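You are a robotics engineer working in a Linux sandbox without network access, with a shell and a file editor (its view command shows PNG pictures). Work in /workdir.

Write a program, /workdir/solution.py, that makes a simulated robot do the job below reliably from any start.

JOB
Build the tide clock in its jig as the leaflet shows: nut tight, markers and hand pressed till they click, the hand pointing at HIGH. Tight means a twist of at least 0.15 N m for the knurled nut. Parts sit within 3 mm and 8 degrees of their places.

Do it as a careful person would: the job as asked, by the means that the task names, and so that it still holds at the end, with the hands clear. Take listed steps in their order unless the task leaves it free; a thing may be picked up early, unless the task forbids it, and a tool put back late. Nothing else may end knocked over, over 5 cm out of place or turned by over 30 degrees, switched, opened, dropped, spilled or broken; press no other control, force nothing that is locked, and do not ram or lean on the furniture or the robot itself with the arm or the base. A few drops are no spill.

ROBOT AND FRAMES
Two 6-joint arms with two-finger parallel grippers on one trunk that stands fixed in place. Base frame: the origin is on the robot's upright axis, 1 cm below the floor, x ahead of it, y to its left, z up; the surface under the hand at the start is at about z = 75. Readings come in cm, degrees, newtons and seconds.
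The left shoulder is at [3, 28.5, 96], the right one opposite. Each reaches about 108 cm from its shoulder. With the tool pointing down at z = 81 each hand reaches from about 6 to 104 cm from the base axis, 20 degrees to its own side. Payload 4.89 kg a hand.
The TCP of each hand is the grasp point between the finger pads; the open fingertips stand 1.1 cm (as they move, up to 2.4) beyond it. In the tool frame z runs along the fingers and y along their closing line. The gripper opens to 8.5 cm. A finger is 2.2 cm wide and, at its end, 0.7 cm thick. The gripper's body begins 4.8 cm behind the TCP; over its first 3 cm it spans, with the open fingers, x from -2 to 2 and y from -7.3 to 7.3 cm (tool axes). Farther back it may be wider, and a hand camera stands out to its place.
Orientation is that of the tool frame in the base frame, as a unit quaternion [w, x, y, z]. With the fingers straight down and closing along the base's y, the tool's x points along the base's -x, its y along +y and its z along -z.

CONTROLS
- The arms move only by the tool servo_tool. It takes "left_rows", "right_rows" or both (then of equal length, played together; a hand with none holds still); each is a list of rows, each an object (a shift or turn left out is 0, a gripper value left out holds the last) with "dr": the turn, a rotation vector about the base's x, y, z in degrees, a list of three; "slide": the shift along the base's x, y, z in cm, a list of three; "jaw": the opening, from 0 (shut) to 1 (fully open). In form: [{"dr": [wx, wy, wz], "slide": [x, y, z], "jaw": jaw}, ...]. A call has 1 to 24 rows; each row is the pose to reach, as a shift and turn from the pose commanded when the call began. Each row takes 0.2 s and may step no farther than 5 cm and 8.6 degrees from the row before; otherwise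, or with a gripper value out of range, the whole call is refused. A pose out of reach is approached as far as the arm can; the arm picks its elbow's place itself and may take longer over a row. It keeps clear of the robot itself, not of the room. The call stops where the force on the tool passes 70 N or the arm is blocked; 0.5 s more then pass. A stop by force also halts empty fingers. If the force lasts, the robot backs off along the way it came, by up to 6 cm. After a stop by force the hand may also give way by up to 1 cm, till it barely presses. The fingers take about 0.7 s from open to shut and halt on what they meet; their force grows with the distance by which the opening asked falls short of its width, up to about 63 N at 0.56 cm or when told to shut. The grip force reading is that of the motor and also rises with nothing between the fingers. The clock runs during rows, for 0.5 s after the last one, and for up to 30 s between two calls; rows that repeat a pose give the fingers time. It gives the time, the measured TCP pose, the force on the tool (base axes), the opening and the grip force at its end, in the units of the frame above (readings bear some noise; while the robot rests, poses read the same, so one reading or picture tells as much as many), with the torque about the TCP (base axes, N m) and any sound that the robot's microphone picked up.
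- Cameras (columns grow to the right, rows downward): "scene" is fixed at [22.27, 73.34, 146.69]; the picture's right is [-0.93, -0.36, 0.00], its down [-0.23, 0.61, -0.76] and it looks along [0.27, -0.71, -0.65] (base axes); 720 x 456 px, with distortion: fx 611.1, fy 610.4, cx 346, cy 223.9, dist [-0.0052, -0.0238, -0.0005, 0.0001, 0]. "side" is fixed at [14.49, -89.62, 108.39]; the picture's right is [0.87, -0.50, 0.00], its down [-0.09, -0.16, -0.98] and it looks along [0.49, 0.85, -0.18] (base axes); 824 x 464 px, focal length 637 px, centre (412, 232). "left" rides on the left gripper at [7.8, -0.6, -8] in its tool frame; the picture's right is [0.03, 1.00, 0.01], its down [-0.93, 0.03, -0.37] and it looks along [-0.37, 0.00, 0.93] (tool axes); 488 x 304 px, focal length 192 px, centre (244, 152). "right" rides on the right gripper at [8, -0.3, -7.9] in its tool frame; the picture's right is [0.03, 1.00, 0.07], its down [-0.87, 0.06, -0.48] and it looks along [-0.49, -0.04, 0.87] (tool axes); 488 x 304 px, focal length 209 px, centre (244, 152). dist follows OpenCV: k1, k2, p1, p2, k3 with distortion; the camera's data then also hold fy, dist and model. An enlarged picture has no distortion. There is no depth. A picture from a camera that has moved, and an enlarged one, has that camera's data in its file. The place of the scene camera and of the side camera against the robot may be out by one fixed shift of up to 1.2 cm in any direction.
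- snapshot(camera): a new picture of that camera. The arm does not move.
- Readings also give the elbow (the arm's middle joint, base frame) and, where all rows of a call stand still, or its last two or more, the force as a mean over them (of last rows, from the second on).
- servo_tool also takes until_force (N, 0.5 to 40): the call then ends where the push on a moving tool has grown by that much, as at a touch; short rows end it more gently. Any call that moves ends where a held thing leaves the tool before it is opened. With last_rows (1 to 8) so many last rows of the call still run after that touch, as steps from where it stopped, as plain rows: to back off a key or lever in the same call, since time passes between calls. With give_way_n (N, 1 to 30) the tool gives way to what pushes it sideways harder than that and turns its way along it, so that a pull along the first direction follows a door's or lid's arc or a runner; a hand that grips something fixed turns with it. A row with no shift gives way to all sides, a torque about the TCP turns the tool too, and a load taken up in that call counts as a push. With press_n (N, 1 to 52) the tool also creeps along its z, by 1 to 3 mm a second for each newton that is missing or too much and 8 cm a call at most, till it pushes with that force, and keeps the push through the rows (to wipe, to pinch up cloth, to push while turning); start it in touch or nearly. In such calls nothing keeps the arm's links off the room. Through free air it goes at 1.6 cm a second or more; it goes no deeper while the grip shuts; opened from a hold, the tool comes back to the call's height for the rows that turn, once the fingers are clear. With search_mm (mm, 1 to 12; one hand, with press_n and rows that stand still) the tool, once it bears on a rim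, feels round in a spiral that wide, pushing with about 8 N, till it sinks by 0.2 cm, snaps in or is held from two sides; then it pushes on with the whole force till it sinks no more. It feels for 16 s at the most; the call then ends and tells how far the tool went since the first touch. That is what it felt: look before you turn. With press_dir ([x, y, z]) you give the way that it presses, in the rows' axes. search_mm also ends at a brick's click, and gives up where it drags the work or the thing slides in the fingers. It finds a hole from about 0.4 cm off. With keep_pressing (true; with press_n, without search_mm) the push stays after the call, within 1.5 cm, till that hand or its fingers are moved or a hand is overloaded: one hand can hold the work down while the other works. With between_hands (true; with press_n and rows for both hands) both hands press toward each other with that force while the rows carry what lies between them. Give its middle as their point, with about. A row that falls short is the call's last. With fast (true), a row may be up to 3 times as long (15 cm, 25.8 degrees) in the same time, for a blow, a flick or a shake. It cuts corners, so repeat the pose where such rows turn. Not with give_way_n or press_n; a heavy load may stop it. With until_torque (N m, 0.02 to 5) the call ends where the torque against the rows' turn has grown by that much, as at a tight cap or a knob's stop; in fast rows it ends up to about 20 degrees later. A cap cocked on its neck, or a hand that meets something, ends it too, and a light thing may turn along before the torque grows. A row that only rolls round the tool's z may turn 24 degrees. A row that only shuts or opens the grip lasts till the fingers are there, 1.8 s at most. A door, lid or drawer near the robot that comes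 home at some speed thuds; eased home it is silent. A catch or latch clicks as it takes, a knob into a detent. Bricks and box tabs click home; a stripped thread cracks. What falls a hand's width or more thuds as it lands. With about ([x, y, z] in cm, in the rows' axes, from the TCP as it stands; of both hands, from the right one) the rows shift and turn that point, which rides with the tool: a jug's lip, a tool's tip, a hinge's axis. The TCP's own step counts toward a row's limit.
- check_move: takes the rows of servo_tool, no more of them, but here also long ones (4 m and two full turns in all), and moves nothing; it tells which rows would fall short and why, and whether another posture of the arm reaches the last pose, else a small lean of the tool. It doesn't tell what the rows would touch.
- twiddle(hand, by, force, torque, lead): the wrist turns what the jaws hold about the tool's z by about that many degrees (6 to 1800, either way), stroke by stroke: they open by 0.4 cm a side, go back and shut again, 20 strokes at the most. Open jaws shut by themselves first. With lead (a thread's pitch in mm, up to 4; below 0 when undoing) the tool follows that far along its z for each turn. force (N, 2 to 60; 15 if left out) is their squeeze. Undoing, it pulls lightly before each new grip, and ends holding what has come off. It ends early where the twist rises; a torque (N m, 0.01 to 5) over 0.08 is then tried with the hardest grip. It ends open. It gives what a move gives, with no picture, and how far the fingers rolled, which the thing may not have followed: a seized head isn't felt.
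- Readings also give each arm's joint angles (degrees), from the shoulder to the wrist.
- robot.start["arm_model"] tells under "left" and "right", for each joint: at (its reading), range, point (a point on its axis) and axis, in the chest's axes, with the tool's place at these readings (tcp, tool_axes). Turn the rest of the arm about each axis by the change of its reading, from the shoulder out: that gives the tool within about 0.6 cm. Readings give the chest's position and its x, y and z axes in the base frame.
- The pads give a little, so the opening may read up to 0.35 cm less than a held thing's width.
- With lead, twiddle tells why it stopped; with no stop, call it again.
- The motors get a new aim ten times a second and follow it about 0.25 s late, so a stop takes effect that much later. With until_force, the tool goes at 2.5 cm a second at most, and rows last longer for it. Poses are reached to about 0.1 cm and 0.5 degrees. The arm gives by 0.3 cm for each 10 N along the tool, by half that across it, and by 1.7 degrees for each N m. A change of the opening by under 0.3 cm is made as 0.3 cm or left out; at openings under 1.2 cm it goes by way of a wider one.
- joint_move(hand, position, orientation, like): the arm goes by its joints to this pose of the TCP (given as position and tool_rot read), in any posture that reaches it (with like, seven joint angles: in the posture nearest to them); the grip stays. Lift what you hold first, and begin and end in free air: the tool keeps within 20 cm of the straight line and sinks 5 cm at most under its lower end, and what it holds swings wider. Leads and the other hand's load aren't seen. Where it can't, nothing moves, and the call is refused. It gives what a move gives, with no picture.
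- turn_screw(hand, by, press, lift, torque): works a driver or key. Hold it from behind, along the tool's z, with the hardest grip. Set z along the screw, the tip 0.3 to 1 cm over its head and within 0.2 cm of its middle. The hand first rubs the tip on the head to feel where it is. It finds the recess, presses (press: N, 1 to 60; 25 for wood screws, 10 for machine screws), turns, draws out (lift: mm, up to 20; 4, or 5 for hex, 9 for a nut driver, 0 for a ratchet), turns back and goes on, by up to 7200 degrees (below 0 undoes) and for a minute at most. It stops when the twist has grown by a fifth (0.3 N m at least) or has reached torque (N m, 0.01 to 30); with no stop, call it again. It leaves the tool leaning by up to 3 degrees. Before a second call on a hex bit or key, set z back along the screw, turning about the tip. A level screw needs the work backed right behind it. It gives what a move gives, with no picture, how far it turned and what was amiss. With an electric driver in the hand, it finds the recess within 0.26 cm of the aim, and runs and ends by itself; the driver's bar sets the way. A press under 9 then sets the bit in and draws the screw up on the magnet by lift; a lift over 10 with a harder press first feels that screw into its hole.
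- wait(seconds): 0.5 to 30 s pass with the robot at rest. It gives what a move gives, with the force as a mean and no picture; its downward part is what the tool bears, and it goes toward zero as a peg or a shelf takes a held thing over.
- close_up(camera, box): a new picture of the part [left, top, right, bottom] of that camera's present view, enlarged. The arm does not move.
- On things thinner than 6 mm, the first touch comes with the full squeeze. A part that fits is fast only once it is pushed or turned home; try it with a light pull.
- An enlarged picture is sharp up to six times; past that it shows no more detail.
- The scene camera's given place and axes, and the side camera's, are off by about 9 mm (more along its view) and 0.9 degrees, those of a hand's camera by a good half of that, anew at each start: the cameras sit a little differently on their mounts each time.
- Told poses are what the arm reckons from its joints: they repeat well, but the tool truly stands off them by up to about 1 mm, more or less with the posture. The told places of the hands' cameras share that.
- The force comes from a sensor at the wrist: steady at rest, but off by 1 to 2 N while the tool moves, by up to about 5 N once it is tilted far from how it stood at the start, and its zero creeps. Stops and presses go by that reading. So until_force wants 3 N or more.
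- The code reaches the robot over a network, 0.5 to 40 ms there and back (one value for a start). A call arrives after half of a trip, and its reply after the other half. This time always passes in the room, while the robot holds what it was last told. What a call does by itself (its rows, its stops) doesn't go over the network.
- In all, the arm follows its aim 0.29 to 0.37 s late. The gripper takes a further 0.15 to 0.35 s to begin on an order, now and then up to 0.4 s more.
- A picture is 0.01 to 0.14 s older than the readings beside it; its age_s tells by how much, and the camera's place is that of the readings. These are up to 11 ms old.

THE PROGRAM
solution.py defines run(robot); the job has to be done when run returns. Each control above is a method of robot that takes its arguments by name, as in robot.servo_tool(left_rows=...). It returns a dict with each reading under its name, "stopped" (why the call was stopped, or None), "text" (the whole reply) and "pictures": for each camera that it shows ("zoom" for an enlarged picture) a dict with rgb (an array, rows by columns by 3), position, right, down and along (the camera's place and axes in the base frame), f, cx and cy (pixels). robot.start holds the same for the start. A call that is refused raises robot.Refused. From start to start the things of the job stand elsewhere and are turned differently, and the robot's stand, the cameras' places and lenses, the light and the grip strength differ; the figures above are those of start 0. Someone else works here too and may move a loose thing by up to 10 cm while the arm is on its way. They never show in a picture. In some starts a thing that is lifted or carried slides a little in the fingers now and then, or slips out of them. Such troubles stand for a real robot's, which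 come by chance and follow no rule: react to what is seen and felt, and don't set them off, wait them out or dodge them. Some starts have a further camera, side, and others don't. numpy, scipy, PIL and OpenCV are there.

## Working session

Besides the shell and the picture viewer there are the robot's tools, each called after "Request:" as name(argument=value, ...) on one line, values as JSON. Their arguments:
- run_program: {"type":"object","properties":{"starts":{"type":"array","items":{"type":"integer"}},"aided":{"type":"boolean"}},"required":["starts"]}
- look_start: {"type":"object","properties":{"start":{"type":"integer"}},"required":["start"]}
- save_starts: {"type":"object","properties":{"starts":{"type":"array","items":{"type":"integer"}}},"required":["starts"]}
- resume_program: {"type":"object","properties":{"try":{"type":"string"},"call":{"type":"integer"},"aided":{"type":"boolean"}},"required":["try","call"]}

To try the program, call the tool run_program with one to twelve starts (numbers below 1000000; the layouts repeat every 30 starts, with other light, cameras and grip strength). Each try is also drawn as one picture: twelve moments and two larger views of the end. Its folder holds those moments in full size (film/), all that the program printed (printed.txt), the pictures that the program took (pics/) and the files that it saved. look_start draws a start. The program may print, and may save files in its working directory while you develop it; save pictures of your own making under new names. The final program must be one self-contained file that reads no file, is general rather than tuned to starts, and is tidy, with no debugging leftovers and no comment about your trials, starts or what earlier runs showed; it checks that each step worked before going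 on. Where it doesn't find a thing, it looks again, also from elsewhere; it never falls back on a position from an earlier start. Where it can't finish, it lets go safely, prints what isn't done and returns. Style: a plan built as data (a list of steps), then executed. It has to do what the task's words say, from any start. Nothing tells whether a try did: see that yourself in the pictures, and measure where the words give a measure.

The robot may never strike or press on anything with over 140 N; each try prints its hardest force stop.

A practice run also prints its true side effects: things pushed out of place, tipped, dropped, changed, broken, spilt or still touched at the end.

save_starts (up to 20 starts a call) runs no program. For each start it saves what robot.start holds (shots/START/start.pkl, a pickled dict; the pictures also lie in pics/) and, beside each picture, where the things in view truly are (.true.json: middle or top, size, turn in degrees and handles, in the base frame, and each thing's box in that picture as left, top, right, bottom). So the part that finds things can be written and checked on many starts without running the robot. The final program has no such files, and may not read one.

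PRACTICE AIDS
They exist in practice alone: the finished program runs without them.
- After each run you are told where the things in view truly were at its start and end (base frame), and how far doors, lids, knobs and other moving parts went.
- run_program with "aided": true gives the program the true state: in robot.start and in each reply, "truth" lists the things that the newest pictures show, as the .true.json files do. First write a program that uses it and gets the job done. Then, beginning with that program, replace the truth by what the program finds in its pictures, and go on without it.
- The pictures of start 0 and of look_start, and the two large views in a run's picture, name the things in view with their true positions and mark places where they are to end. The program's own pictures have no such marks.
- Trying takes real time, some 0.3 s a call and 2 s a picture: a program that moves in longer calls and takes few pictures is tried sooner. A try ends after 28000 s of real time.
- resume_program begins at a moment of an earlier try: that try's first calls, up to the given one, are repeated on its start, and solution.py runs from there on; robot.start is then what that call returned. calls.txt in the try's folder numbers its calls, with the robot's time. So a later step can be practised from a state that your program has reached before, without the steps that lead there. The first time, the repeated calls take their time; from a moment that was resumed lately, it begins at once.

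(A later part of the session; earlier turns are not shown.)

```bash
cd /workdir && cat src/45_bench.py src/50_survey.py
```

```text
# ---------------------------------------------------------------- the bench and moving about on it

DETOURS = ((0, None), (0, 0), (0, 3), (0, 7), (8, 7), (0, 14), (16, 12), (8, 22), (24, 18))  # cm inward, cm upward


class Obstacles:
    """Convex bodies as prisms in their own frames; turned bodies count as cylinders."""

    def __init__(self, bodies):
        self.p = np.array([pose.world((body.min(0) + body.max(0)) / 2) for pose, body in bodies])
        self.R = np.array([pose.R for pose, _ in bodies])
        self.halves = np.array([pose.s * np.ptp(body, axis=0) / 2 for pose, body in bodies])[:, None]
        self.rounding = self.halves[..., 0] * np.array([[len(body) > 16] for _, body in bodies])

    def distance(self, points):
        q = np.abs((points - self.p[:, None]) @ self.R) - self.halves
        x, y, z = q[..., 0] + self.rounding, q[..., 1] + self.rounding, q[..., 2]
        side = np.hypot(np.maximum(x, 0), np.maximum(y, 0)) + np.minimum(np.maximum(x, y), 0) - self.rounding
        return (np.hypot(np.maximum(side, 0), np.maximum(z, 0)) + np.minimum(np.maximum(side, z), 0)).min(0)

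    def gaps(self, arm, pose, opening):
        """How far each piece of the arm stays off; the bulkier ones are given a wider berth."""
        points, radii = arm.spheres(pose, opening)
        return self.distance(points) - radii - 0.25 * np.maximum(radii - 0.35, 0)

    def room(self, arm, pose, opening):
        return self.gaps(arm, pose, opening).min()

    def crowding(self, arm, pose, opening):
        """How tight a pose is that is come to from above; infinite where it cannot be had."""
        if not (arm.reaches(pose) and arm.reaches(pose.shifted(4 * Z))):
            return np.inf
        gaps = self.gaps(arm, pose.shifted(0.25 * Z), opening)
        return np.exp(-2 * gaps).sum() if gaps.min() > 0.1 else np.inf

    def top(self, point):
        """The height of the highest surface below a point."""
        heights = point[2] - np.arange(0, 12, 0.01)
        inside = self.distance(np.c_[np.tile(point[:2], (len(heights), 1)), heights]) <= 0
        return heights[inside.argmax()]


class Bench:
    """The robot and all that it has found out about its workplace."""

    def __init__(self, robot):
        self.rig = Rig(robot)
        self.left, self.right = self.rig.arms
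        self.table, self.scale = TOLD_TABLE, 1.0
        self.dial = self.pedestal = self.jig = self.rack = self.leaflet = self.scrap_tray = None
        self.parts, self.spots = [], []
        self.arm, self.last_seen, self.bad_grasps = self.left, None, []

    @property
    def ground(self):
        """The jig's frame at the level of the bench top."""
        return Pose(np.r_[self.jig.p[:2], self.table], self.jig.R)

    def spans(self, point):
        """Whether a point lies over this workplace's share of the bench top."""
        x, y, _ = self.ground.local(point)
        return -27 < x < 34 and -56 < y < 37

    def seat(self, place):
        """The pose of a part at a place on the dial, or with no place in the jig's pocket."""
        return self.jig if place is None else Pose(self.dial.world(place), self.dial.R, self.scale)

    def floors(self):
        """The level things on which a part may lie, as far as they are known."""
        things = [(Pose(Z * self.table), TOP), (self.pedestal, PEDESTAL), (self.dial, DIAL_BODY),
                  (self.jig, JIG_BOARD), (self.rack, RACK_BLOCK), (self.rack, TRAY)]
        return [(pose, body) for pose, body in things if pose]

    def furniture(self):
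        room = self.jig and Pose(self.jig.p, self.jig.R)
        easel = room and room.carrying(Pose(NEIGHBOURS_EASEL, turn(-LEAFLET_LEAN * Y)))
        things = [(self.jig, JIG_FITTINGS), (room, KEEP_OUT), (self.rack, PEG), (self.leaflet, [EASEL]),
                  (easel, [EASEL]), (Pose(np.zeros(3)), [TRUNK])]
        return (self.floors() + [(pose, body) for pose, bodies in things if pose for body in bodies]
                + [self.scrap_tray] * bool(self.scrap_tray))

    def obstacles(self, without=None):
        """All that stands fast: the furniture, the parts that are known and those seated in the rack."""
        bodies = [(part.pose, body) for part in self.parts for body in BODIES[part.kind]
                  if part is not without and part.grip is None]
        bodies += [(spot.seat.pose, BODIES[spot.seat.kind][0]) for spot in self.spots if spot.seat]
        return Obstacles(bodies + [(pose, body) for pose, body in self.furniture() if body is not without])

    def litter(self):
        """The loose things, which would give way to a touch."""
        spots = [spot for spot in self.spots if spot.strength > 0.3 and not spot.seat and not spot.vain_looks]
        return Obstacles([(Pose(np.zeros(3)), TRUNK)] + [(Pose(spot.p), LUMP) for spot in spots])

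    def route(self, arm, goal, opening):
        """The corners of the ways to a goal that are clear and within reach, the roomy and low ones first."""
        fields, start = (self.obstacles(), self.litter()), arm.aim
        load = arm.held.grip.world(np.vstack(BODIES[arm.held.kind])) if arm.held else np.zeros((1, 3))

        def room(pose):
            return min(min(field.room(arm, pose, opening), field.distance(pose.world(load)).min()) for field in fields)

        ends = [(end, room(end)) for end in (start, goal)]

        def berth(pose):
            """The room at a pose, which counts as ample where it grows on the way from a tight end."""
            spare = room(pose) if arm.reaches(pose) else -np.inf
            needed = min(given - 0.2 * abs(given) - 0.05 + 0.15 * norm(pose.p - end.p)
                         + 0.02 * norm(turn_between(pose.R, end.R)) for end, given in ends)
            return np.inf if spare > needed else spare

        inward, narrow = unit((arm.shoulder + [35, -15 * arm.sign, 0] - (start.p + goal.p) / 2) * [1, 1, 0]), []
        for pull, rise in DETOURS:
            corners = [start, goal]
            if rise is not None:
                top = max(start.p[2], goal.p[2]) + rise
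                corners[1:1] = [Pose(np.r_[pose.p[:2], top] + pull * inward, pose.R) for pose in corners]
            way = [pose for a, b in zip(corners, corners[1:]) for pose in arm.path(a, b, 1.5)]
            berths = list(itertools.takewhile(lambda spare: spare > 0.4, map(berth, way)))
            if len(berths) == len(way) and min(berths) > 1.5:
                yield tuple(corners[1:])
            elif len(berths) == len(way):
                narrow.append((min(berths), tuple(corners[1:])))
        yield from (corners for _, corners in sorted(narrow, key=lambda entry: -entry[0]))

    def hover(self, arm, poses, height, opening=None):
        """Brings the tool to this height over the first of the poses that it can get to, and returns that pose."""
        for pose in itertools.islice(poses, 12):
            goal = pose.shifted(height * Z)
            for corners in itertools.islice(self.route(arm, goal, max(arm.opening, opening or 0.0)), 4):
                if self.rig.can_follow({arm: arm.through(corners + (pose,))}):
                    if not arm.go(*corners, opening=opening) or norm(arm.pose.p - goal.p) > 0.6:
                        arm.aim = arm.pose
                        raise Setback("the %s arm was stopped on its way" % arm.side)
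                    arm.aim = arm.aim.towards(arm.pose, 0.3)
                    return pose
        raise NoWay("no clear way for the %s arm" % arm.side)

    def travel(self, arm, goal, opening=None):
        self.hover(arm, [goal], 0.0, opening)

    def park(self, arm):
        rest = Pose([40.0, 70.0 * arm.sign, 114.0], tool(30 * arm.sign))
        if norm(arm.pose.p - rest.p) > 2.0:
            self.travel(arm, rest)

    def look(self, arm, point, distance, size, side=Z, yaw=None, shun=None):
        """A close-up of a point from about this distance, as nearly from the given side as may be.

        The hand turns as little as it can, or else to about `yaw`; `shun` is a side to keep away from.
        """
        obstacles, stations = self.obstacles(), []
        sight = turn(-17 * Y) @ Z
        for spin, pitch, farther in itertools.product(range(-180, 180, 20), range(-43, 48, 10), (0, 8)):
            R = tool(spin, pitch)
            pose = Pose(point - R @ (arm.camera.p + (distance + farther) * sight), R)
            if arm.reaches(pose):
                cost = angle_between(-R @ sight, side) + abs(pitch) / 5 + 2 * farther
                cost += abs(arm.roll(pose) - arm.roll(arm.aim)) / 20 if yaw is None else abs(wrap(spin - yaw)) / 2
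                cost += 0 if shun is None else 4 * max(0.0, 28 - angle_between(-R @ sight, shun))
                stations.append((cost, pose))
        clear = (pose for _, pose in sorted(stations, key=lambda s: s[0])
                 if obstacles.room(arm, pose, FULL_OPENING) > 1.0)
        self.hover(arm, clear, 0.0, FULL_OPENING)
        return arm.picture(point, size)

    def touch(self, arm, point, part=None):
        """Sets the shut fingers on what lies at about this point; returns the height of its top."""
        obstacles = self.obstacles(part)
        clear = (pose for pose in fingertip_poses(arm, point) if obstacles.room(arm, pose.shifted(0.6 * Z), 0.0) > 0.5)
        pose = self.hover(arm, clear, 2.2, 0.0)
        if arm.go(pose.shifted(-0.8 * Z), stride=0.2, until_force=4):
            raise Setback("nothing was felt where something should be")
        return arm.pose.world(pad_rim(0.0))[:, 2].min()


def fingertip_poses(arm, point):
    """Poses within reach that set the shut fingers on a point, the most upright and nearest first."""
    poses = [(abs(pitch), pinch(point, tool(yaw, pitch), 0.0, 0.0))
             for pitch in (0, -10, 10, -20, 20, -30, 30) for yaw in range(-180, 180, 15)]
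    poses.sort(key=lambda entry: entry[0] + abs(arm.roll(entry[1]) - arm.roll(arm.aim)) / 40)
    return (pose for _, pose in poses if arm.reaches(pose.shifted(-2 * Z)) and arm.reaches(pose.shifted(4 * Z)))


# ---------------------------------------------------------------- taking stock

OUTLOOKS = ((56, 27), (78, 30), (40, 30), (58, -5), (58, 50), (58, -35))
CALIBRATION = ((32, 0, 0), (22, 70, 30), (22, -70, 30), (15, 0, 12))  # distance, hand's yaw, slant of the view
PATCHES = ((-12, -20), (10, -24), (0, -42), (-14, 18), (8, 18), (0, 0))  # of the bench, from the jig


def find_dial(bench, arm):
    """Looks over the bench for the dial; returns the first sighting of its holes."""
    for x, y in OUTLOOKS:
        view = bench.look(arm, np.array([x, y, bench.table + 4.0]), 54, 44, Z - 0.2 * X, 0.0)
        for height in (4.7, 1.2):
            dial = spot_dial([view], bench.table + height)
            if dial:
                near = arm.picture(dial.p, 28)
                dial, sureness = orient_dial([near], spot_dial([near], dial.p[2]) or dial)
                sightings = sight_dial(near, dial)
                note("dial", dial, sureness, len(sightings))
                if sureness > 0.25 and sightings:
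                    nearer = bench.scale / dial.s if arm.calibrated else 1.0
                    bench.dial = Pose(near.camera.p + nearer * (dial.p - near.camera.p), dial.R, nearer * dial.s)
                    return sightings
    raise Setback("the dial was not found")


def sight_dial(view, dial):
    """The holes that a picture shows, with their pixels."""
    rough, _ = snap(view, dial, dial_outline, 1.6, "darkness")
    pose, share = fit([view], rough, dial_outline, (1, 1, 3, 2, 2, 3, 0), (5, 3, 2, 2), "darkness")
    uv = view.project(pose.world(DIAL_HOLES))
    shown = view.shows(uv)
    return [(view, DIAL_HOLES[shown], uv[shown])] if share > 0.5 and shown.sum() > 6 else []


def calibrate(bench, arm, sightings):
    """Finds how the camera sits on the hand, and the dial's pose and size, from views far and near."""
    for distance, yaw, slant in CALIBRATION:
        yaw += heading(bench.dial.p - arm.shoulder) / 2
        view = bench.look(arm, bench.dial.p, distance, 20, turn(Z * yaw) @ turn(-slant * Y) @ Z, yaw)
        sightings = sightings + sight_dial(view, bench.dial)
        if sightings:
            bench.dial, _ = solve_mount(sightings, bench.dial)
    if len(sightings) < 4:
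        raise Setback("the %s camera lost sight of the dial" % arm.side)
    bench.dial, unrest = solve_mount(sightings, bench.dial, feel_dial(bench, arm))
    views = [sighting[0] for sighting in sightings]
    bench.dial, _ = orient_dial(views, bench.dial)
    arm.white += np.median([tint_at(view, bench.dial.world(ring(5.8))) for view in views], 0)
    note("calibrated", arm.side, len(sightings), arm.mount, bench.dial, unrest, _, arm.white)
    if unrest > 0.2:
        raise Setback("the %s camera's views of the dial do not agree" % arm.side)
    bench.dial = arm.dial = Pose(bench.dial.p, turn(Z * bench.dial.yaw), bench.dial.s)
    bench.scale, arm.calibrated = bench.dial.s, True


def feel_dial(bench, arm):
    point = bench.dial.p + 3.4 * unit((arm.shoulder - bench.dial.p) * [1, 1, 0])
    point[2] = bench.touch(arm, point)
    arm.shift(4 * Z)
    return point


def spot_jig(bench, arm):
    """The rough pose of the jig, which is told from other boards by its pocket and screws."""
    top, scale = bench.table + JIG_THICK, bench.dial.s
    for step in ((0, -22), (0, 22), (-20, -10), (20, -10)):
        view = bench.look(arm, np.r_[bench.dial.p[:2] + step, top], 54, 44, Z - 0.2 * X, 0.0)
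        for board in spot_slabs(view, top, [JIG_HALF * scale] * 2, True):
            jig, share = locate([view], quarter_turns(Pose(board.p, board.R, scale)), jig_outline, 2.5)
            note("jig?", jig, share)
            if share > 0.65:
                return min(quarter_turns(jig), key=lambda pose: abs(pose.yaw))
    raise Setback("the jig was not found")


def from_two_sides(bench, arm, point, distance, size, spread=0.4):
    """Two views of a point, from either side of the arm's way to it."""
    ahead = unit((point - arm.shoulder) * [1, 1, 0])
    above, aside = Z - 0.2 * ahead, spread * np.cross(Z, ahead)
    first = bench.look(arm, point, distance, size, above + aside)
    return [first, bench.look(arm, point, distance, size, above - aside, shun=first.camera.p - point)]


def close_views(*arguments):
    """The same, or None where the arm cannot get there."""
    try:
        return from_two_sides(*arguments)
    except NoWay:
        return None


def find_jig(bench, arm):
    views = from_two_sides(bench, arm, bench.jig.p, 30, 30)
    jig, share = locate(views, quarter_turns(bench.jig), jig_outline, 3.0)
    note("jig", jig, share)
    if share < 0.7:
        raise Setback("the jig could not be measured")
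    bench.jig, bench.table = jig, jig.p[2] - JIG_THICK * jig.s


def behind_jig(bench):
    """Where an easel would stand if it were set close behind the jig."""
    foot = bench.jig.world([JIG_HALF + 1.5, 0, -JIG_THICK])
    return Pose(foot, bench.jig.R @ turn(-LEAFLET_LEAN * Y))


def find_leaflet(bench, arm):
    guess = behind_jig(bench).shifted(bench.jig.R @ (2.5 * X))
    views = [bench.look(arm, guess.world([13, 0, 0]), 45, 44, bench.jig.R @ [-0.8, side, 0.8]) for side in (0.3, -0.3)]
    pose, share = fit_leaflet(views, guess)
    note("leaflet", bench.jig.holding(pose), share)
    if share < 0.6:
        raise Setback("the leaflet was not found")
    bench.leaflet = pose


def read_leaflet(bench, arm):
    """The marker steps in their order, each a list of (hour, colour)."""
    view = bench.look(arm, bench.leaflet.world(PLAN_MIDDLE), 36, 10, bench.jig.R @ [-0.8, 0.1, 0.9])
    sheet, _ = snap(view, bench.leaflet, plan_outline, 1.2, "darkness")
    sheet, share = fit([view], sheet, plan_outline, (0.5, 0.5, 0.5, 1, 1, 1, 0), (4, 2), "darkness")
    paper = tint_at(view, sheet.world(PLAN_MIDDLE + box((-2, 0, 2), (-4.4, 4.4), (0,))))
    shades = [tint_at(view, sheet.world(PLAN_MIDDLE + dot + ring(0.08, 0, 8))) - paper
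              for dot in HOURS * PLAN_RING / DIAL_RING]
    colours = [marker_colour(shade) for shade in shades]
    view = bench.look(arm, bench.leaflet.world(np.mean(ICONS, (0, 1))), 38, 24, bench.jig.R @ [-0.8, 0.0, 0.8])
    if not view.shows(view.project(bench.leaflet.world(np.vstack(ICONS)))).all():
        raise Setback("the leaflet is partly hidden")
    icons = [{marker_colour(tint_at(view, bench.leaflet.world(icon + ring(0.2, 0, 8))) - paper) for icon in panel}
             for panel in ICONS]
    note("leaflet reads", share, colours, icons, np.array(shades).ravel())
    step_of = {colour: next((k for k, panel in enumerate(icons) if colour in panel), None) for colour in colours}
    if share < 0.6 or None in step_of.values() or sorted(map(colours.count, step_of)) != [1, 1, 2, 4, 4]:
        raise Setback("the leaflet could not be read")
    return [[(hour, colour) for hour, colour in enumerate(colours) if step_of[colour] == k] for k in range(len(icons))]


def take_stock(bench):
    """Finds the dial, the jig and the leaflet, and returns the leaflet's marker steps."""
    arm = bench.left
    for each in bench.rig.arms:
        each.shift(Z * max(0.0, 112.0 - each.pose.p[2]))
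    bench.park(bench.right)
    sightings = find_dial(bench, arm)
    bench.pedestal = bench.dial
    bench.jig = spot_jig(bench, arm)
    bench.leaflet = behind_jig(bench)
    calibrate(bench, arm, sightings)
    bench.pedestal = bench.dial
    find_jig(bench, arm)
    find_leaflet(bench, arm)
    return read_leaflet(bench, arm)


def use(bench, arm):
    """Lets one arm work alone, by its own measure of the dial."""
    bench.park(bench.left if arm is bench.right else bench.right)
    bench.arm = arm
    if not arm.calibrated:
        calibrate(bench, arm, sight_dial(bench.look(arm, bench.dial.p, 48, 24, Z - 0.2 * X), bench.dial))
    elif not arm.dial:
        measure_dial(bench, arm)
    bench.dial = arm.dial


def measure_dial(bench, arm):
    pose, share = fit_dial_face(from_two_sides(bench, arm, bench.dial.p, 22, 21), bench.dial)
    note("dial measured", arm.side, pose, share)
    if share < 0.5:
        raise Setback("the dial is not where it was")
    bench.dial = arm.dial = pose if pose.tilt > 0.7 else Pose(pose.p, turn(Z * pose.yaw), pose.s)


def patches(bench, arm, near):
    """Views of the bench with their middles, patch by patch outward from a point, from above and then aslant."""
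    points = sorted((bench.ground.world([x, y, 1.0]) for x, y in PATCHES), key=lambda point: norm(point - near))
    for slant in ([-0.1, 0, 1], [-0.4, -0.45, 1], [-0.3, 0.45, 1]):
        for point in points:
            try:
                yield bench.look(arm, point, 36, 32, bench.jig.R @ slant, bench.jig.yaw), point
            except NoWay:
                continue


def find_movement(bench, arm):
    bench.parts = [part for part in bench.parts if part.kind != "movement"]
    for view, _ in patches(bench, arm, bench.jig.world([-15, 15, 0])):
        for slab in spot_slabs(view, bench.table + 1.2, [CASE_HALF * bench.scale + 0.1] * 2, False):
            foot = slab.p + Z * (JIG_THICK * bench.scale * (np.abs(bench.jig.local(slab.p)).max() < JIG_HALF) - 1.2)
            views = bench.spans(foot) and close_views(bench, arm, foot + 1.5 * Z, 22, 13)
            if not views:
                continue
            pose, share = locate(views, quarter_turns(Pose(foot, slab.R, bench.scale)), movement_outline, 1.2, "hues")
            note("movement", pose, share)
            if share > 0.6:
                bench.parts.append(Part("movement", pose))
                return bench.parts[-1]
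    raise Setback("the movement was not found")


def find_rack(bench, arm):
    scale, top = bench.scale, bench.table + RACK_THICK * bench.scale
    middle = (RACK_DEEP + TRAY_END) / 2
    for x, y in ((-2, -24), (-12, -24), (-12, 0)):
        view = bench.look(arm, bench.jig.world([x, y, 0]), 38, 36, Z - 0.1 * X, bench.jig.yaw)
        view.hide(bench.jig.world(np.vstack([JIG_BOARD, *JIG_FITTINGS])))
        for board in spot_slabs(view, top - 0.4, scale * np.array([RACK_DEEP - middle, RACK_WIDE]), True):
            guesses = [Pose(pose.world([-middle, 0, 0.4]), pose.R, scale) for pose in quarter_turns(board)]
            rack, share = locate(from_two_sides(bench, arm, board.p, 28, 28), guesses, rack_outline, 2.5)
            note("rack", rack, share, rack.p[2] - top)
            if share > 0.75:
                bench.rack = rack
                return
    raise Setback("the rack was not found")


def note_spots(bench, view, middle):
    """Brings the list of small things up to date for all that a view shows."""
    known = [(bench.leaflet, SHEET)] + [bench.scrap_tray] * bool(bench.scrap_tray)
    known += [(part.pose, body) for part in bench.parts for body in BODIES[part.kind]
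              if body is not CASE and body is not HANGER]
    seats = [Part("marker", Pose(bench.rack.world(hole), None, bench.scale)) for hole in RACK_HOLES]
    seats.append(Part("washer", Pose(bench.rack.world(WASHER_POST), None, bench.scale)))
    ground, fresh = Obstacles(bench.floors()), []
    for spot in spots_in(view, middle, 30):
        uv = view.project(spot.p)
        if any(depth_in(view, *thing, uv) > 0 for thing in known) or not bench.spans(spot.p):
            continue
        seat = min(seats, key=lambda seat: norm(view.on_plane(uv, seat.middle) - seat.middle))
        if norm(view.on_plane(uv, seat.middle) - seat.middle) < 0.7:
            if not any(other.seat is seat for other in fresh) and stands_there(view, seat):
                seat.colour = head_colour(view, seat.pose) if seat.kind == "marker" else None
                spot.p, spot.seat, spot.name = seat.middle, seat, seat.name
            else:
                spot.vain_looks = 1
        if not spot.seat:
            spot.p = view.on_plane(uv, Z * (ground.top(spot.p + 8 * Z) + 0.8))
            spot.vain_looks = max(old.vain_looks for old in bench.spots + [spot] if same_spot(spot, old, 0.7))
        fresh.append(spot)
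    bench.spots = fresh + [old for old in bench.spots if not view.shows(view.project(old.p + ring(2.0, 0, 8))).all()
                           and all(norm((old.p - new.p)[:2]) > 1.3 for new in fresh)]


def stands_there(view, part, least=0.6):
    """Whether a picture shows at least this share of the part's outline at its pose."""
    outline = head_outline if part.kind == "marker" else None
    reach = max(3, round(0.2 * view.pixels_per_cm(part.pose.p)))
    pose, share = fit_part([view], part.kind, part.pose, (0.1, 0.1, 0, 0, 0, 0, 0), (reach, 3, 2), outline)
    note("stands", part.name, pose.p - part.pose.p, share)
    return share > least and norm(pose.p - part.pose.p) < 0.35


def seek(bench, arm, name):
    """Finds a loose part by name, looking over more and more of the bench and at ever less likely spots.

    One that lies on the dial comes first, for it is in the way.
    """
    near, bench.last_seen = bench.rack.p if bench.last_seen is None else bench.last_seen, None
    for count, patch in enumerate(itertools.chain([None], patches(bench, arm, near))):
        if patch:
            note_spots(bench, *patch)
        for _ in range(3):
            likely = [spot for spot in bench.spots if spot.doubt(name) < 1.1 + 0.08 * count]
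            if not likely:
                break
            spot = min(likely, key=lambda spot: (spot.p[2] < bench.dial.p[2], spot.doubt(name)))
            part = spot.seat or examine(bench, arm, spot)
            if not part:
                gone, spot.name, spot.vain_looks = spot.name, None, spot.vain_looks + 1
                if gone:
                    break
                continue
            body = Obstacles([(part.pose, body) for body in BODIES[part.kind]])
            bench.spots = [other for other in bench.spots if body.distance(other.p[None])[0] > 0.7]
            if part.name == name:
                bench.parts.append(part)
                return part
            bench.spots.append(Spot(part.middle, np.array(TINTS[part.name]), 1.0, part.name))
    bench.spots = []
    raise Setback("no %s was found" % name)


def examine(bench, arm, spot):
    """The loose part that a spot turns out to be, or None."""
    size = 12 if unlikeness(spot.tint, "hand") < 1.1 else 7
    views = close_views(bench, arm, spot.p, 19, size, (0.35, -0.55, 0.25)[spot.vain_looks % 3])
    part = views and make_out(views, spot, Obstacles(bench.floors()), bench.scale)
    return part if part and all(norm(part.middle - other.middle) > 0.6 for other in bench.parts) else None


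def look_over_parts(bench):
    use(bench, bench.right)
    find_rack(bench, bench.right)
    views = list(itertools.islice(patches(bench, bench.right, bench.ground.world(-50 * Y)), 3))
    outermost = views[0][0].reduced(2)
    outermost.hide(bench.rack.world(np.vstack([RACK_BLOCK + Z, TRAY])))
    bench.scrap_tray = spot_scrap_tray(outermost, bench.ground)
    note("scrap", bench.scrap_tray and (bench.jig.holding(bench.scrap_tray[0]), np.ptp(bench.scrap_tray[1], axis=0)))
    for view, point in views:
        note_spots(bench, view, point)
```

```bash
cd /workdir && cat src/60_handle.py src/65_dial.py
```

```text
# ---------------------------------------------------------------- taking parts and putting them down

Handling = collections.namedtuple("Handling", [
    "level",    # the height on the part at which it is gripped
    "dip",      # how far the pads reach below that
    "width",
    "entry",    # the height over its seat at which it may first touch
    "enough"])  # and that from which it finds its seat by itself
HANDLING = {"movement": Handling(1.2, 0.42, 2 * CASE_HALF, POCKET_HEIGHT, 0.3),
            "washer": Handling(0.09, 0.3, 2 * WASHER_RADIUS, 2.07, 0.65),
            "nut": Handling(0.42, 0.25, 2 * NUT_RADIUS, 1.17, 0.3),
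            "marker": Handling(0.5, 0.3, 2 * HEAD_RADIUS, STEM_LENGTH, 0.68),
            "hand": Handling(0.75, 0.42, 2 * HUB_RADIUS, 0.5, 0.16)}
SLIGHT_PITCHES, STEEP_PITCHES = (0, -15, 15, -30, 30), (-38, -44, 45, 52, 60)
SLIDES = (0.45, 0.9)
PROBES = np.vstack([np.zeros(3), ring(0.22, 0, 6), ring(0.45, 0, 10)])

Grasp = collections.namedtuple("Grasp", "cost arm pose opening square onward", defaults=[None])


def square_pinches(part, floor):
    """Tool poses that close squarely across a part's axis, with the width that they meet."""
    level, dip, width = HANDLING[part.kind][:3]
    point, tilt = part.pose.world(Z * level), part.pose.tilt
    dip = min(dip if tilt < 30 else 0.72, point[2] - floor + 0.08)
    if 30 < tilt < 150:
        yaws = heading(part.pose.axis) + np.array([0, 180])
    else:
        yaws = part.pose.yaw + np.arange(0, 360, 90 if part.kind == "movement" else 15)
    for yaw, pitch in itertools.product(yaws, SLIGHT_PITCHES + (STEEP_PITCHES if tilt > 30 else ())):
        pose = pinch(point, tool(yaw, pitch), dip, width)
        if tilt > 30 and pitch:
            # The pads' leading corner will be their lowest once the part is turned: hold it back.
            ahead, lead = unit(pose.axis * [1, 1, 0]), 0.62 if part.kind == "hand" else 0.82
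            pose = pose.shifted(ahead * min(0.0, lead - ((pose.world(pad_rim(width)) - point) @ ahead).max()))
        yield pose, width * part.pose.s


def makeshift_pinches(part, floor):
    """Tool poses that close on a part's body from any side, to get it out of a corner."""
    body = part.pose.world(np.vstack(BODIES[part.kind][:1 + (part.kind == "marker")])) - part.middle
    dip = min(0.38, part.middle[2] - floor + 0.08)
    for yaw, pitch, slide in itertools.product(range(0, 360, 15), SLIGHT_PITCHES + (45,), (0, -0.7, 0.7)):
        R = tool(heading(part.pose.axis) + yaw, pitch)
        span = body @ R[:, 1]
        point = part.middle + R[:, 1] * (span.max() + span.min()) / 2 + slide * np.cross(R[:, 1], Z)
        yield pinch(point, R, dip, np.ptp(span)), np.ptp(span)


def same_grasp(one, other):
    """Whether two tool poses put the fingers at about the same places, on whichever side the camera is."""
    return norm(one.p - other.p) < 1.0 and min(norm(turn_between(one.spun(spin).R, other.R)) for spin in (0, 180)) < 20


def fouls_pointer(part, arm, pose, width):
    """Whether fingers that come down to this pose would land on the pointer or the tail of the clock's hand."""
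    blades = part.kind == "hand" and Obstacles([(part.pose, POINTER), (part.pose, TAIL)])
    return blades and any(blades.room(arm, pose.shifted(height * Z), width) < 0 for height in (0.0, 0.6, 1.2))


def grasps(bench, part, pinches=square_pinches):
    """The ways to take a part, the easiest first."""
    obstacles, litter, found = bench.obstacles(part), bench.litter(), []
    floor = Obstacles(bench.floors()).top(part.middle + 0.3 * Z)
    for (pose, width), arm in itertools.product(pinches(part, floor), bench.rig.arms):
        for play in (1.1, 0.6):
            opening = min(width + play, FULL_OPENING)
            cost = obstacles.crowding(arm, pose, opening)
            if cost < np.inf and not fouls_pointer(part, arm, pose, width):
                cost += (25 * max(0.0, 0.3 - litter.room(arm, pose, opening)) - 10 * play + abs(arm.roll(pose)) / 60
                         + (part.pose.tilt < 30) * angle_between(pose.axis, -Z) + 60 * (arm is not bench.arm)
                         + sum(30 for bad in bench.bad_grasps if same_grasp(bad, pose)))
                found.append(Grasp(cost, arm, pose, opening, pinches is square_pinches))
                break
    return sorted(found, key=lambda grasp: grasp.cost)


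def interim_grasps(bench, part):
    """Grasps to lay a part down anew with: square ones that can turn it over, and then those on its ends."""
    yield from sorted(grasps(bench, part),
                      key=lambda way: way.cost + 2 * max(90, angle_between(way.pose.axis, -part.pose.axis)))[:4]
    yield from sorted(grasps(bench, part, makeshift_pinches),
                      key=lambda way: way.cost - 60 * (way.pose.R[:, 1] @ part.pose.axis) ** 2 - way.pose.tilt / 3)[:8]


def pad_clearance(bench, part, pose):
    """How much higher than at its seat a part has to stay for the pads to clear the dial."""
    if part.kind == "movement":
        return -np.inf
    return bench.dial.p[2] + 0.08 - pose.world(pad_rim(HANDLING[part.kind].width))[:, 2].min()


def spins(bench, arm, part, grip, seat):
    """The costs and turns about its seat's axis with which a part, so gripped, can be set in, the easiest first."""
    handling, obstacles, found = HANDLING[part.kind], bench.obstacles(part), []
    lift = max(0.0, pad_clearance(bench, part, seat.holder(grip)))
    if lift < handling.enough and angle_between(grip.axis, -Z) < (4 if part.kind == "nut" else 64):
        for spin in (0,) if part.kind in ("movement", "hand") else range(0, 360, 15):
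            pose = seat.spun(spin).holder(grip).shifted(lift * Z)
            found.append((obstacles.crowding(arm, pose, handling.width + 0.9) + abs(arm.roll(pose)) / 60, spin))
    return sorted(entry for entry in found if entry[0] < np.inf)


def direct_grasps(bench, part, seat):
    """A few grasps with which a part can be set straight into its seat, the easiest first."""
    options = ((grasp, spins(bench, grasp.arm, part, grasp.pose.holding(part.pose), seat))
               for grasp in grasps(bench, part))
    fitting = (grasp._replace(cost=grasp.cost + turns[0][0] + 20 / len(turns),
                              onward=seat.spun(turns[0][1]).holder(grasp.pose.holding(part.pose)))
               for grasp, turns in options if turns)
    return sorted(itertools.islice(fitting, 6), key=lambda grasp: grasp.cost)


def approach(bench, part, ways):
    """Brings a hand over a part for the first of these grasps that it can get to; returns that grasp, or None."""
    for grasp in ways:
        arm = grasp.arm
        use(bench, arm)
        if grasp.onward and not bench.rig.can_follow({arm: arm.through((grasp.onward.shifted(10 * Z), grasp.onward))}):
            continue
        try:
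            bench.hover(arm, [grasp.pose], 5.0 if part.kind == "movement" else 3.0, grasp.opening)
            return grasp
        except NoWay:
            continue
    return None


def take(bench, part, grasp):
    """Grips and lifts the part over which the hand stands."""
    arm, pose = grasp.arm, grasp.pose
    note("take", part.name, part.pose, arm.side, pose, grasp.cost, grasp.opening, grasp.square)
    if angle_between(arm.pose.carrying(arm.camera).p - part.middle, Z) < 45:
        view = arm.picture(part.middle, 4 + 1.6 * HANDLING[part.kind].width)
        if not stands_there(view, part, 0.4):
            raise Setback("the %s is no longer where it was" % part.name)
    bench.bad_grasps.append(pose)
    if not arm.go(pose, stride=0.25, until_force=4):
        if arm.pose.p[2] > pose.p[2] + 0.3:
            raise Setback("the fingers met something beside the %s" % part.name)
        arm.shift(0.08 * Z)
    width = HANDLING[part.kind].width * bench.scale
    arm.set_jaws(width - 0.5)
    note("gripped", arm.opening, width)
    if not -0.35 < arm.opening - width < (0.2 if grasp.square else FULL_OPENING):
        raise Setback("the %s was not gripped" % part.name)
    grip = arm.pose.holding(part.pose)
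    if grasp.square:
        across = max(grip.R.T[:2], key=lambda side: abs(side[1])) if part.kind == "movement" else None
        R = swing(grip.axis, grip.axis * [1, 0, 1]) if across is None else swing(across, across * Y)
        grip = grip.turned_about(MIDDLES[part.kind], R @ grip.R).shifted(-Y * grip.world(MIDDLES[part.kind]))
    arm.held, part.grip, part.down = part, grip, -arm.pose.R[2]
    carry(bench.rig, {arm: grip}, arm.aim.carrying(grip).shifted(3.2 * Z), stride=0.5)
    bench.bad_grasps.pop()


def glide(start, goals, stride):
    """Evenly spaced poses from a start through the goals."""
    poses = []
    for a, b in zip((start,) + goals, goals):
        count = int(max(norm(b.p - a.p) / stride, norm(turn_between(a.R, b.R)) / 4)) + 1
        poses += [a.towards(b, (k + 1) / count) for k in range(count)]
    return poses


def carry(rig, grips, *goals, stride=0.2):
    """Moves a thing that one or two hands hold; returns the force that acts on them together."""
    arm, grip = next(iter(grips.items()))
    poses = glide(arm.aim.carrying(grip), goals, stride) + [goals[-1]]
    if not rig.play({arm: [pose.holder(grip) for pose in poses] for arm, grip in grips.items()}):
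        raise Setback("a part was lost or stopped while it was carried")
    return sum(arm.force for arm in grips)


def sight_held(view, part, downs):
    """The pose of a held part and the share of its outline that shows; its weight may have made it slide."""
    spread, fits = (0.2, 0.2, 0.2, 0, 0, 5 * (part.kind in ("hand", "movement")), 0.2), []
    for slide, down in [(0.0, -Z), *itertools.product(SLIDES, downs)]:
        guess = part.pose.shifted(slide * down)
        pose, share = fit_part([view], part.kind, guess, spread, (8, 4, 2, 2))
        doubt = 0.2 * (slide > 0) + 0.1 * slide + norm(pose.p - guess.p) + 2 * abs(pose.s / guess.s - 1)
        fits.append((share - doubt, pose, share))
    return max(fits, key=lambda found: found[0])[1:]


def regauge(bench, arm, seat):
    """Measures in one picture how the part sits between the fingers and where its seat is, which it returns."""
    part = arm.held
    part.pose = arm.pose.carrying(part.grip)
    view = arm.picture(part.middle - Z, {"movement": 13, "hand": 12}.get(part.kind, 8))
    pose, share = sight_held(view, part, (-Z, arm.pose.R @ part.down))
    note("regauge", part.name, (pose.p - part.pose.p) @ arm.pose.R, pose.s / part.pose.s, share)
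    if share > 0.5:
        part.grip = arm.pose.holding(Pose(pose.world(MIDDLES[part.kind]) - part.pose.s * pose.R @ MIDDLES[part.kind],
                                          pose.R, part.pose.s))
    for body in BODIES[part.kind]:
        view.hide(pose.world(body))
    if part.kind != "movement":
        dial, share = fit([view], bench.dial, dial_outline, (0.03, 0.03, 0.01, 0, 0, 0, 0), (6, 3, 2), "darkness")
        note("   seat", dial.p - bench.dial.p, share)
        if share > 0.5:
            return seat.shifted(dial.p - bench.dial.p)
    return seat


def feel_in(rig, grips, seat, entry, enough, lowest):
    """Lowers a carried thing onto its seat, giving way sideways and trying round about where it stands on a rim."""
    arm, grip = next(iter(grips.items()))
    for probe in PROBES:
        goal, height, push, stalls = seat.shifted(probe), entry, np.zeros(3), 0
        unloaded = carry(rig, grips, goal.shifted((entry + 0.35) * Z))
        while height > lowest if push[2] < 7 else norm(push[:2]) > 1.5 and stalls < 3:
            if push[2] < 7:
                height = max(lowest, height - 0.35)
            else:
                stalls += 1
            if norm(push[:2]) > 1.5:
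                goal = goal.shifted(np.clip(push * [1, 1, 0] / 50, -0.1, 0.1))
            push = carry(rig, grips, goal.shifted(height * Z)) - unloaded
        left = arm.pose.carrying(grip).p[2] - seat.p[2]
        note("felt", probe, goal.p - seat.p, left, height, push)
        if left < max(enough, lowest + 0.2):
            return True
        carry(rig, grips, goal.shifted((entry + 0.6) * Z), stride=0.5)
    return False


def let_go(arm):
    part = arm.held
    part.pose = arm.pose.carrying(part.grip)
    arm.go(Pose(np.r_[arm.aim.p[:2], max(arm.aim.p[2], arm.pose.p[2])], arm.aim.R))
    arm.set_jaws(arm.opening + 0.9)
    arm.held = part.grip = None
    arm.shift((5.0 if part.kind == "movement" else 3.2) * Z, stride=0.8)


def free_places(bench, arm):
    """Clear places on the bench, the roomiest and handiest first."""
    places = bench.ground.world(box(range(-18, 14, 2), range(-44, 32, 2), (0,)))
    room = np.min([field.distance(places + Z) for field in (bench.obstacles(TOP), bench.litter())], 0)
    stretch = norm((places - arm.shoulder - [46, -22 * arm.sign, 0])[:, :2], axis=1)
    chosen = []
    for k in np.argsort(0.08 * stretch - np.minimum(room, 7.0)):
        if room[k] > 3.0 and all(norm(places[k] - other) > 7 for other in chosen):
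            chosen.append(places[k])
    return chosen


def resting_poses(bench, arm):
    """Tool poses that lay the held part down at a clear place: a marker on its side, all else upright."""
    part, obstacles = arm.held, bench.obstacles()
    body = np.vstack([part.grip.world(np.vstack(BODIES[part.kind])), pad_rim(arm.opening)])
    tilt = 86.0 if part.kind == "marker" else 0.0
    pitch = min(range(-38, 61, 2), key=lambda pitch: abs(angle_between(tool(0, pitch) @ part.grip.axis, Z) - tilt)
                + abs(pitch) / 5)
    for place in free_places(bench, arm):
        poses = [Pose(np.r_[(place - R @ part.grip.p)[:2], bench.table - (body @ R[2]).min()], R)
                 for R in (tool(yaw, pitch) for yaw in range(0, 360, 30))]
        costs = [obstacles.crowding(arm, pose, arm.opening + 0.9) + abs(arm.roll(pose)) / 60 for pose in poses]
        yield from (poses[k] for k in np.argsort(costs) if costs[k] < np.inf)


def lay_down(bench, arm, seat=None):
    """Puts the held part on the bench, if possible so that it can be taken to the given seat from there."""
    part = arm.held
    poses, scores = list(itertools.islice(resting_poses(bench, arm), 48)), []
    for pose in poses * bool(seat):
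        ways = direct_grasps(bench, Part(part.kind, pose.carrying(part.grip)), seat)
        scores.append((sum(1.0 if way.arm is arm else 0.2 for way in ways), pose))
        if scores[-1][0] >= 3:
            break
    pose = bench.hover(arm, [pose for _, pose in sorted(scores, key=lambda entry: -entry[0])[:3]] + poses, 2.5)
    note("lay down", part.name, pose.carrying(part.grip))
    arm.go(pose.shifted(-0.6 * Z), stride=0.25, until_force=4)
    let_go(arm)
    forget(bench, part)


def forget(bench, part):
    """Keeps of a loose part only about where it should be."""
    bench.parts.remove(part)
    bench.last_seen = part.middle
    if part.name in TINTS:
        level = Obstacles(bench.floors()).top(part.middle + Z) + 0.7
        bench.spots.insert(0, Spot(np.r_[part.middle[:2], level], np.array(TINTS[part.name]), 9.0, part.name))


def fetch(bench, name, place):
    """Takes up a part so that it can go to its place; lays it down anew where that needs another grip."""
    for _ in range(4):
        part = find_movement(bench, bench.arm) if name == "movement" else seek(bench, bench.arm, name)
        direct = approach(bench, part, direct_grasps(bench, part, bench.seat(place)))
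        grasp = direct or approach(bench, part, interim_grasps(bench, part))
        if not grasp:
            raise Setback("there is no room to grip the %s" % name)
        take(bench, part, grasp)
        if direct:
            return part
        lay_down(bench, bench.arm, bench.seat(place))
    raise Setback("no grip was found with which the %s can be fitted" % name)


def bring(bench, name, place):
    """Fetches a part and lowers it onto its seat; it is still held afterwards."""
    part = fetch(bench, name, place)
    arm, handling = bench.arm, HANDLING[part.kind]
    part.seat, part.clicks = bench.seat(place), bench.rig.clicks
    for _ in range(2):
        seat = bench.seat(place)
        poses = [seat.spun(spin).holder(part.grip) for _, spin in spins(bench, arm, part, part.grip, seat)]
        seat = bench.hover(arm, poses, handling.entry + 2.2).carrying(part.grip)
        note("bring", name, seat.holder(part.grip))
        seat = regauge(bench, arm, seat)
        pose = seat.holder(part.grip)
        arm.go(pose.shifted((handling.entry + 0.9) * Z), stride=0.25)
        arm.aim = arm.aim.towards(arm.pose, 0.6)
        lowest = max(-0.25, pad_clearance(bench, part, pose))
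        if feel_in(bench.rig, {arm: part.grip}, seat, handling.entry, handling.enough, lowest):
            return part
    raise Setback("the %s did not go into its place" % name)


# ---------------------------------------------------------------- carrying the dial between both hands

SPREAD = 7.0                                # the fingers' opening along the dial's edge
SQUEEZE = 11.0                              # newtons
SAFE_OVERHANG = 2.2                         # how far the dial may be slid on its block
DIAL_ENTRY = SPINDLE_TOP - CASE_HEIGHT
# How far a hand leans outward and along the edge, and how high over the dial's underside its fingers' corners bear.
STANCES = ((12, 0, -0.25), (4, 0, -0.25), (12, 7, -0.1), (12, -7, -0.1), (25, 0, 0.35), (10, 0, 0.8), (40, 0, 0.4),
           (0, 10, 0.4), (0, -10, 0.4), (-4, 0, 0.85))


def edge_grip(scale, side, facing, lean, sway, level):
    """The dial's pose in the frame of a hand that bears on one edge, its camera facing in (1) or out (-1)."""
    R = turn(Y * lean) @ turn(X * sway) @ tool(90 - 90 * facing)
    corners = box((0.75 * facing,), (-SPREAD / 2, SPREAD / 2), (fingertip(SPREAD) - 0.35,)) @ R.T
    corner = corners[corners[:, 2].argmax()] * [1, 0, 1]
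    hand = Pose(np.array([scale * DIAL_HALF + 0.35, 0, level - scale * DIAL_THICK]) - corner, R)
    return hand.holding(Pose(np.zeros(3), turn(-Z * side), scale))


def inward(grip):
    """The direction from a hand to the dial's middle, in the tool's frame."""
    return unit(grip.p - grip.axis * (grip.p @ grip.axis))


def apart(grips, gap):
    return {arm: grip.shifted(gap * inward(grip)) for arm, grip in grips.items()}


def dial_ways(bench, start, goal):
    """The corners of the dial's way over the spindle, turning either way round."""
    top = max(start.p[2] + 2.0, goal.p[2] + 2.0, bench.jig.world(Z * (SPINDLE_TOP + DIAL_THICK))[2] + 1.8)
    angle = wrap(goal.yaw - start.yaw)
    for whole in (angle, angle - 360 * np.sign(angle))[:1 + (abs(angle) > 150)]:
        yield tuple(Pose(np.r_[start.towards(goal, t).p[:2], top], turn(Z * (start.yaw + t * whole)), start.s)
                    for t in (0, 0.5, 1))


def dial_plans(bench, start, goal, limit):
    """Grips for both hands with the way on which they can carry the dial, the surest first.

    The line between the hands turns by no more than `limit` degrees from straight across.
    """
    obstacles, plans = bench.obstacles(DIAL_BODY), []
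    for way, side in itertools.product(dial_ways(bench, start, goal), (0, 90, 180, 270)):
        stations, options = glide(start, (start,) + way + (goal,), 4.0), {}
        crossing = max(abs(wrap(station.yaw + side - 90)) for station in stations)
        corners = np.vstack([station.world(DIAL_BODY) for station in glide(way[0], way, 4.0)])
        if crossing > limit or obstacles.distance(corners).min() < 0.5:
            continue
        for arm in bench.rig.arms:
            options[arm] = []
            for (rank, stance), facing in itertools.product(enumerate(STANCES), (1, -1)):
                grip = edge_grip(start.s, side + 90 - 90 * arm.sign, facing, *stance)
                first, last = (end.holder(grip.shifted(gap * inward(grip))) for end, gap in ((start, 1.2), (goal, 0.4)))
                poses = [first.shifted(4 * Z), first] + [station.holder(grip) for station in stations] + [last]
                if (all(map(arm.reaches, poses)) and np.abs(np.diff([arm.roll(pose) for pose in poses])).max() < 90
                        and all(obstacles.room(arm, pose, SPREAD) > 0.1 for pose in poses)):
                    options[arm].append((rank, grip, poses))
        for left, right in itertools.product(*options.values()):
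            plans.append((left[0] + right[0] + (crossing / 60) ** 2, way, left, right))
    for _, way, left, right in sorted(plans, key=lambda plan: plan[0]):
        if all(bench.rig.can_follow({arm: thinned(arm.path(arm.aim, poses[0]), 6) + thinned(poses[phase::3], 18)
                                     for arm, (_, _, poses) in zip(bench.rig.arms, (left, right))})
               for phase in range(3)):
            note("dial plan", _, left[0], right[0], left[2][0], right[2][0])
            yield {bench.left: left[1], bench.right: right[1]}, way


def next_dial_move(bench, seat):
    """Grips, way, goal and height of first touch for the dial's next move, if both hands can get at it.

    That is to its seat, or first a turn on the spot where the arms would cross too far. Where the dial's block
    leaves the fingers no room, they let it slide down the last bit of the spindle.
    """
    dial = bench.dial
    angle = wrap(seat.yaw - dial.yaw)
    for to_seat, on_the_spot, short in ((110, 55, 0), (140, 100, 0), (180, 180, 0), (180, 0, 1.2)):
        turns = [(dial.spun(step * np.sign(angle)), on_the_spot, 0.5) for step in np.arange(abs(angle), 15, -10)]
        for goal, limit, entry in [(seat.shifted(short * Z), to_seat, DIAL_ENTRY - short)] + turns:
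            for grips, way in dial_plans(bench, dial, goal, limit):
                return grips, way, goal, entry
    return None


def coax_dial(bench):
    """Slides the dial a little over its block with the left hand, to bring it into the right one's reach."""
    arm, dial, obstacles = bench.left, bench.dial, bench.obstacles(DIAL_BODY)
    for side in sorted((0, 90, 180, 270), key=lambda side: dial.spun(side).local(bench.right.shoulder)[0])[:2]:
        outward = dial.spun(side).R[:, 0]
        goal = dial.shifted(-2 * outward)
        poses = [dial.holder(edge_grip(dial.s, side, facing, lean, 0, 0.3)).shifted(1.2 * outward)
                 for lean in (0, -8, -16) for facing in (1, -1)]
        poses = [pose for pose in poses if obstacles.crowding(arm, pose, SPREAD) < np.inf]
        if poses and np.abs((goal.p - bench.pedestal.p) @ bench.jig.R).max() < SAFE_OVERHANG:
            if not arm.go(bench.hover(arm, poses, 4.0, SPREAD), stride=0.4, until_force=5):
                raise Setback("the fingers met something beside the dial")
            arm.go(*(arm.aim.shifted(-depth * outward) for depth in (3.2, 2.2)), stride=0.25)
            arm.shift(4 * Z, stride=0.8)
            bench.dial = goal
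            return
    raise Setback("the hands cannot both get at the dial")


def squeezing_force(grips, unloaded):
    return np.mean([(unloaded[arm] - arm.pose.R.T @ arm.force) @ inward(grip) for arm, grip in grips.items()])


def squeeze(rig, grips, dial, unloaded):
    """Moves the hands together or apart till they hold the dial firmly; returns the new grips."""
    for _ in range(12):
        force = squeezing_force(grips, unloaded)
        note("squeeze", force)
        if abs(force - SQUEEZE) < 2.5:
            return grips
        grips = apart(grips, np.clip((force - SQUEEZE) / 35, -0.2, 0.2))
        rig.play({arm: [dial.holder(grip)] * 2 for arm, grip in grips.items()})
    raise Setback("the dial is not between the hands")


def dial_in_view(arm, expected):
    """The dial's pose as the camera of a hand at its edge sees it."""
    pose, share = fit([arm.picture()], expected, face_outline, (0.3, 0.3, 0.1, 1, 1, 2, 0), (8, 4, 2, 2))
    note("dial in view", pose.p - expected.p, turn_between(expected.R, pose.R), share)
    if share < 0.5:
        raise Setback("the dial is not where it should be")
    return pose


def flank_dial(bench, grips):
    """Lowers the hands on either side of the dial."""
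    wide = {arm: bench.dial.holder(grip) for arm, grip in apart(grips, 1.2).items()}
    for arm, pose in wide.items():
        bench.travel(arm, pose.shifted(4 * Z), SPREAD)
    if norm(dial_in_view(bench.left, bench.dial).p - bench.dial.p) > 0.4:
        raise Setback("the dial has been moved")
    if not bench.rig.play({arm: glide(arm.aim, (pose,), 0.4) for arm, pose in wide.items()}, until_force=5):
        raise Setback("the fingers met something beside the dial")


def move_dial(bench, grips, way, goal, entry):
    """Takes the dial between both hands and sets it down at the goal, or else back where it was."""
    rig, start, passed = bench.rig, bench.dial, []
    flank_dial(bench, grips)
    unloaded = {arm: arm.pose.R.T @ arm.force for arm in grips}
    bench.left.dial = bench.right.dial = None
    try:
        rig.play({arm: glide(arm.aim, (start.holder(grip),), 0.25) for arm, grip in grips.items()})
        grips = squeeze(rig, grips, start, unloaded)
        for corner in way:
            carry(rig, grips, corner, stride=0.8)
            passed.append(corner)
            grips = squeeze(rig, grips, corner, unloaded)
        seen = dial_in_view(bench.left, way[-1])
        grips = {arm: arm.aim.holding(seen) for arm in grips}
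        if not feel_in(rig, grips, goal, entry, 0.4, -0.3):
            raise Setback("the dial did not go into its place")
        bench.dial = goal
    except Setback:
        if passed and squeezing_force(grips, unloaded) > SQUEEZE / 3:
            carry(rig, grips, *passed[::-1], stride=0.8)
            feel_in(rig, grips, start, 0.5, np.inf, -0.3)
        raise
    finally:
        aside = {arm: arm.aim.shifted(-0.85 * arm.aim.R @ inward(grip)) for arm, grip in grips.items()}
        rig.play({arm: glide(arm.aim, (pose, pose.shifted(6 * Z)), 0.5) for arm, pose in aside.items()})
```

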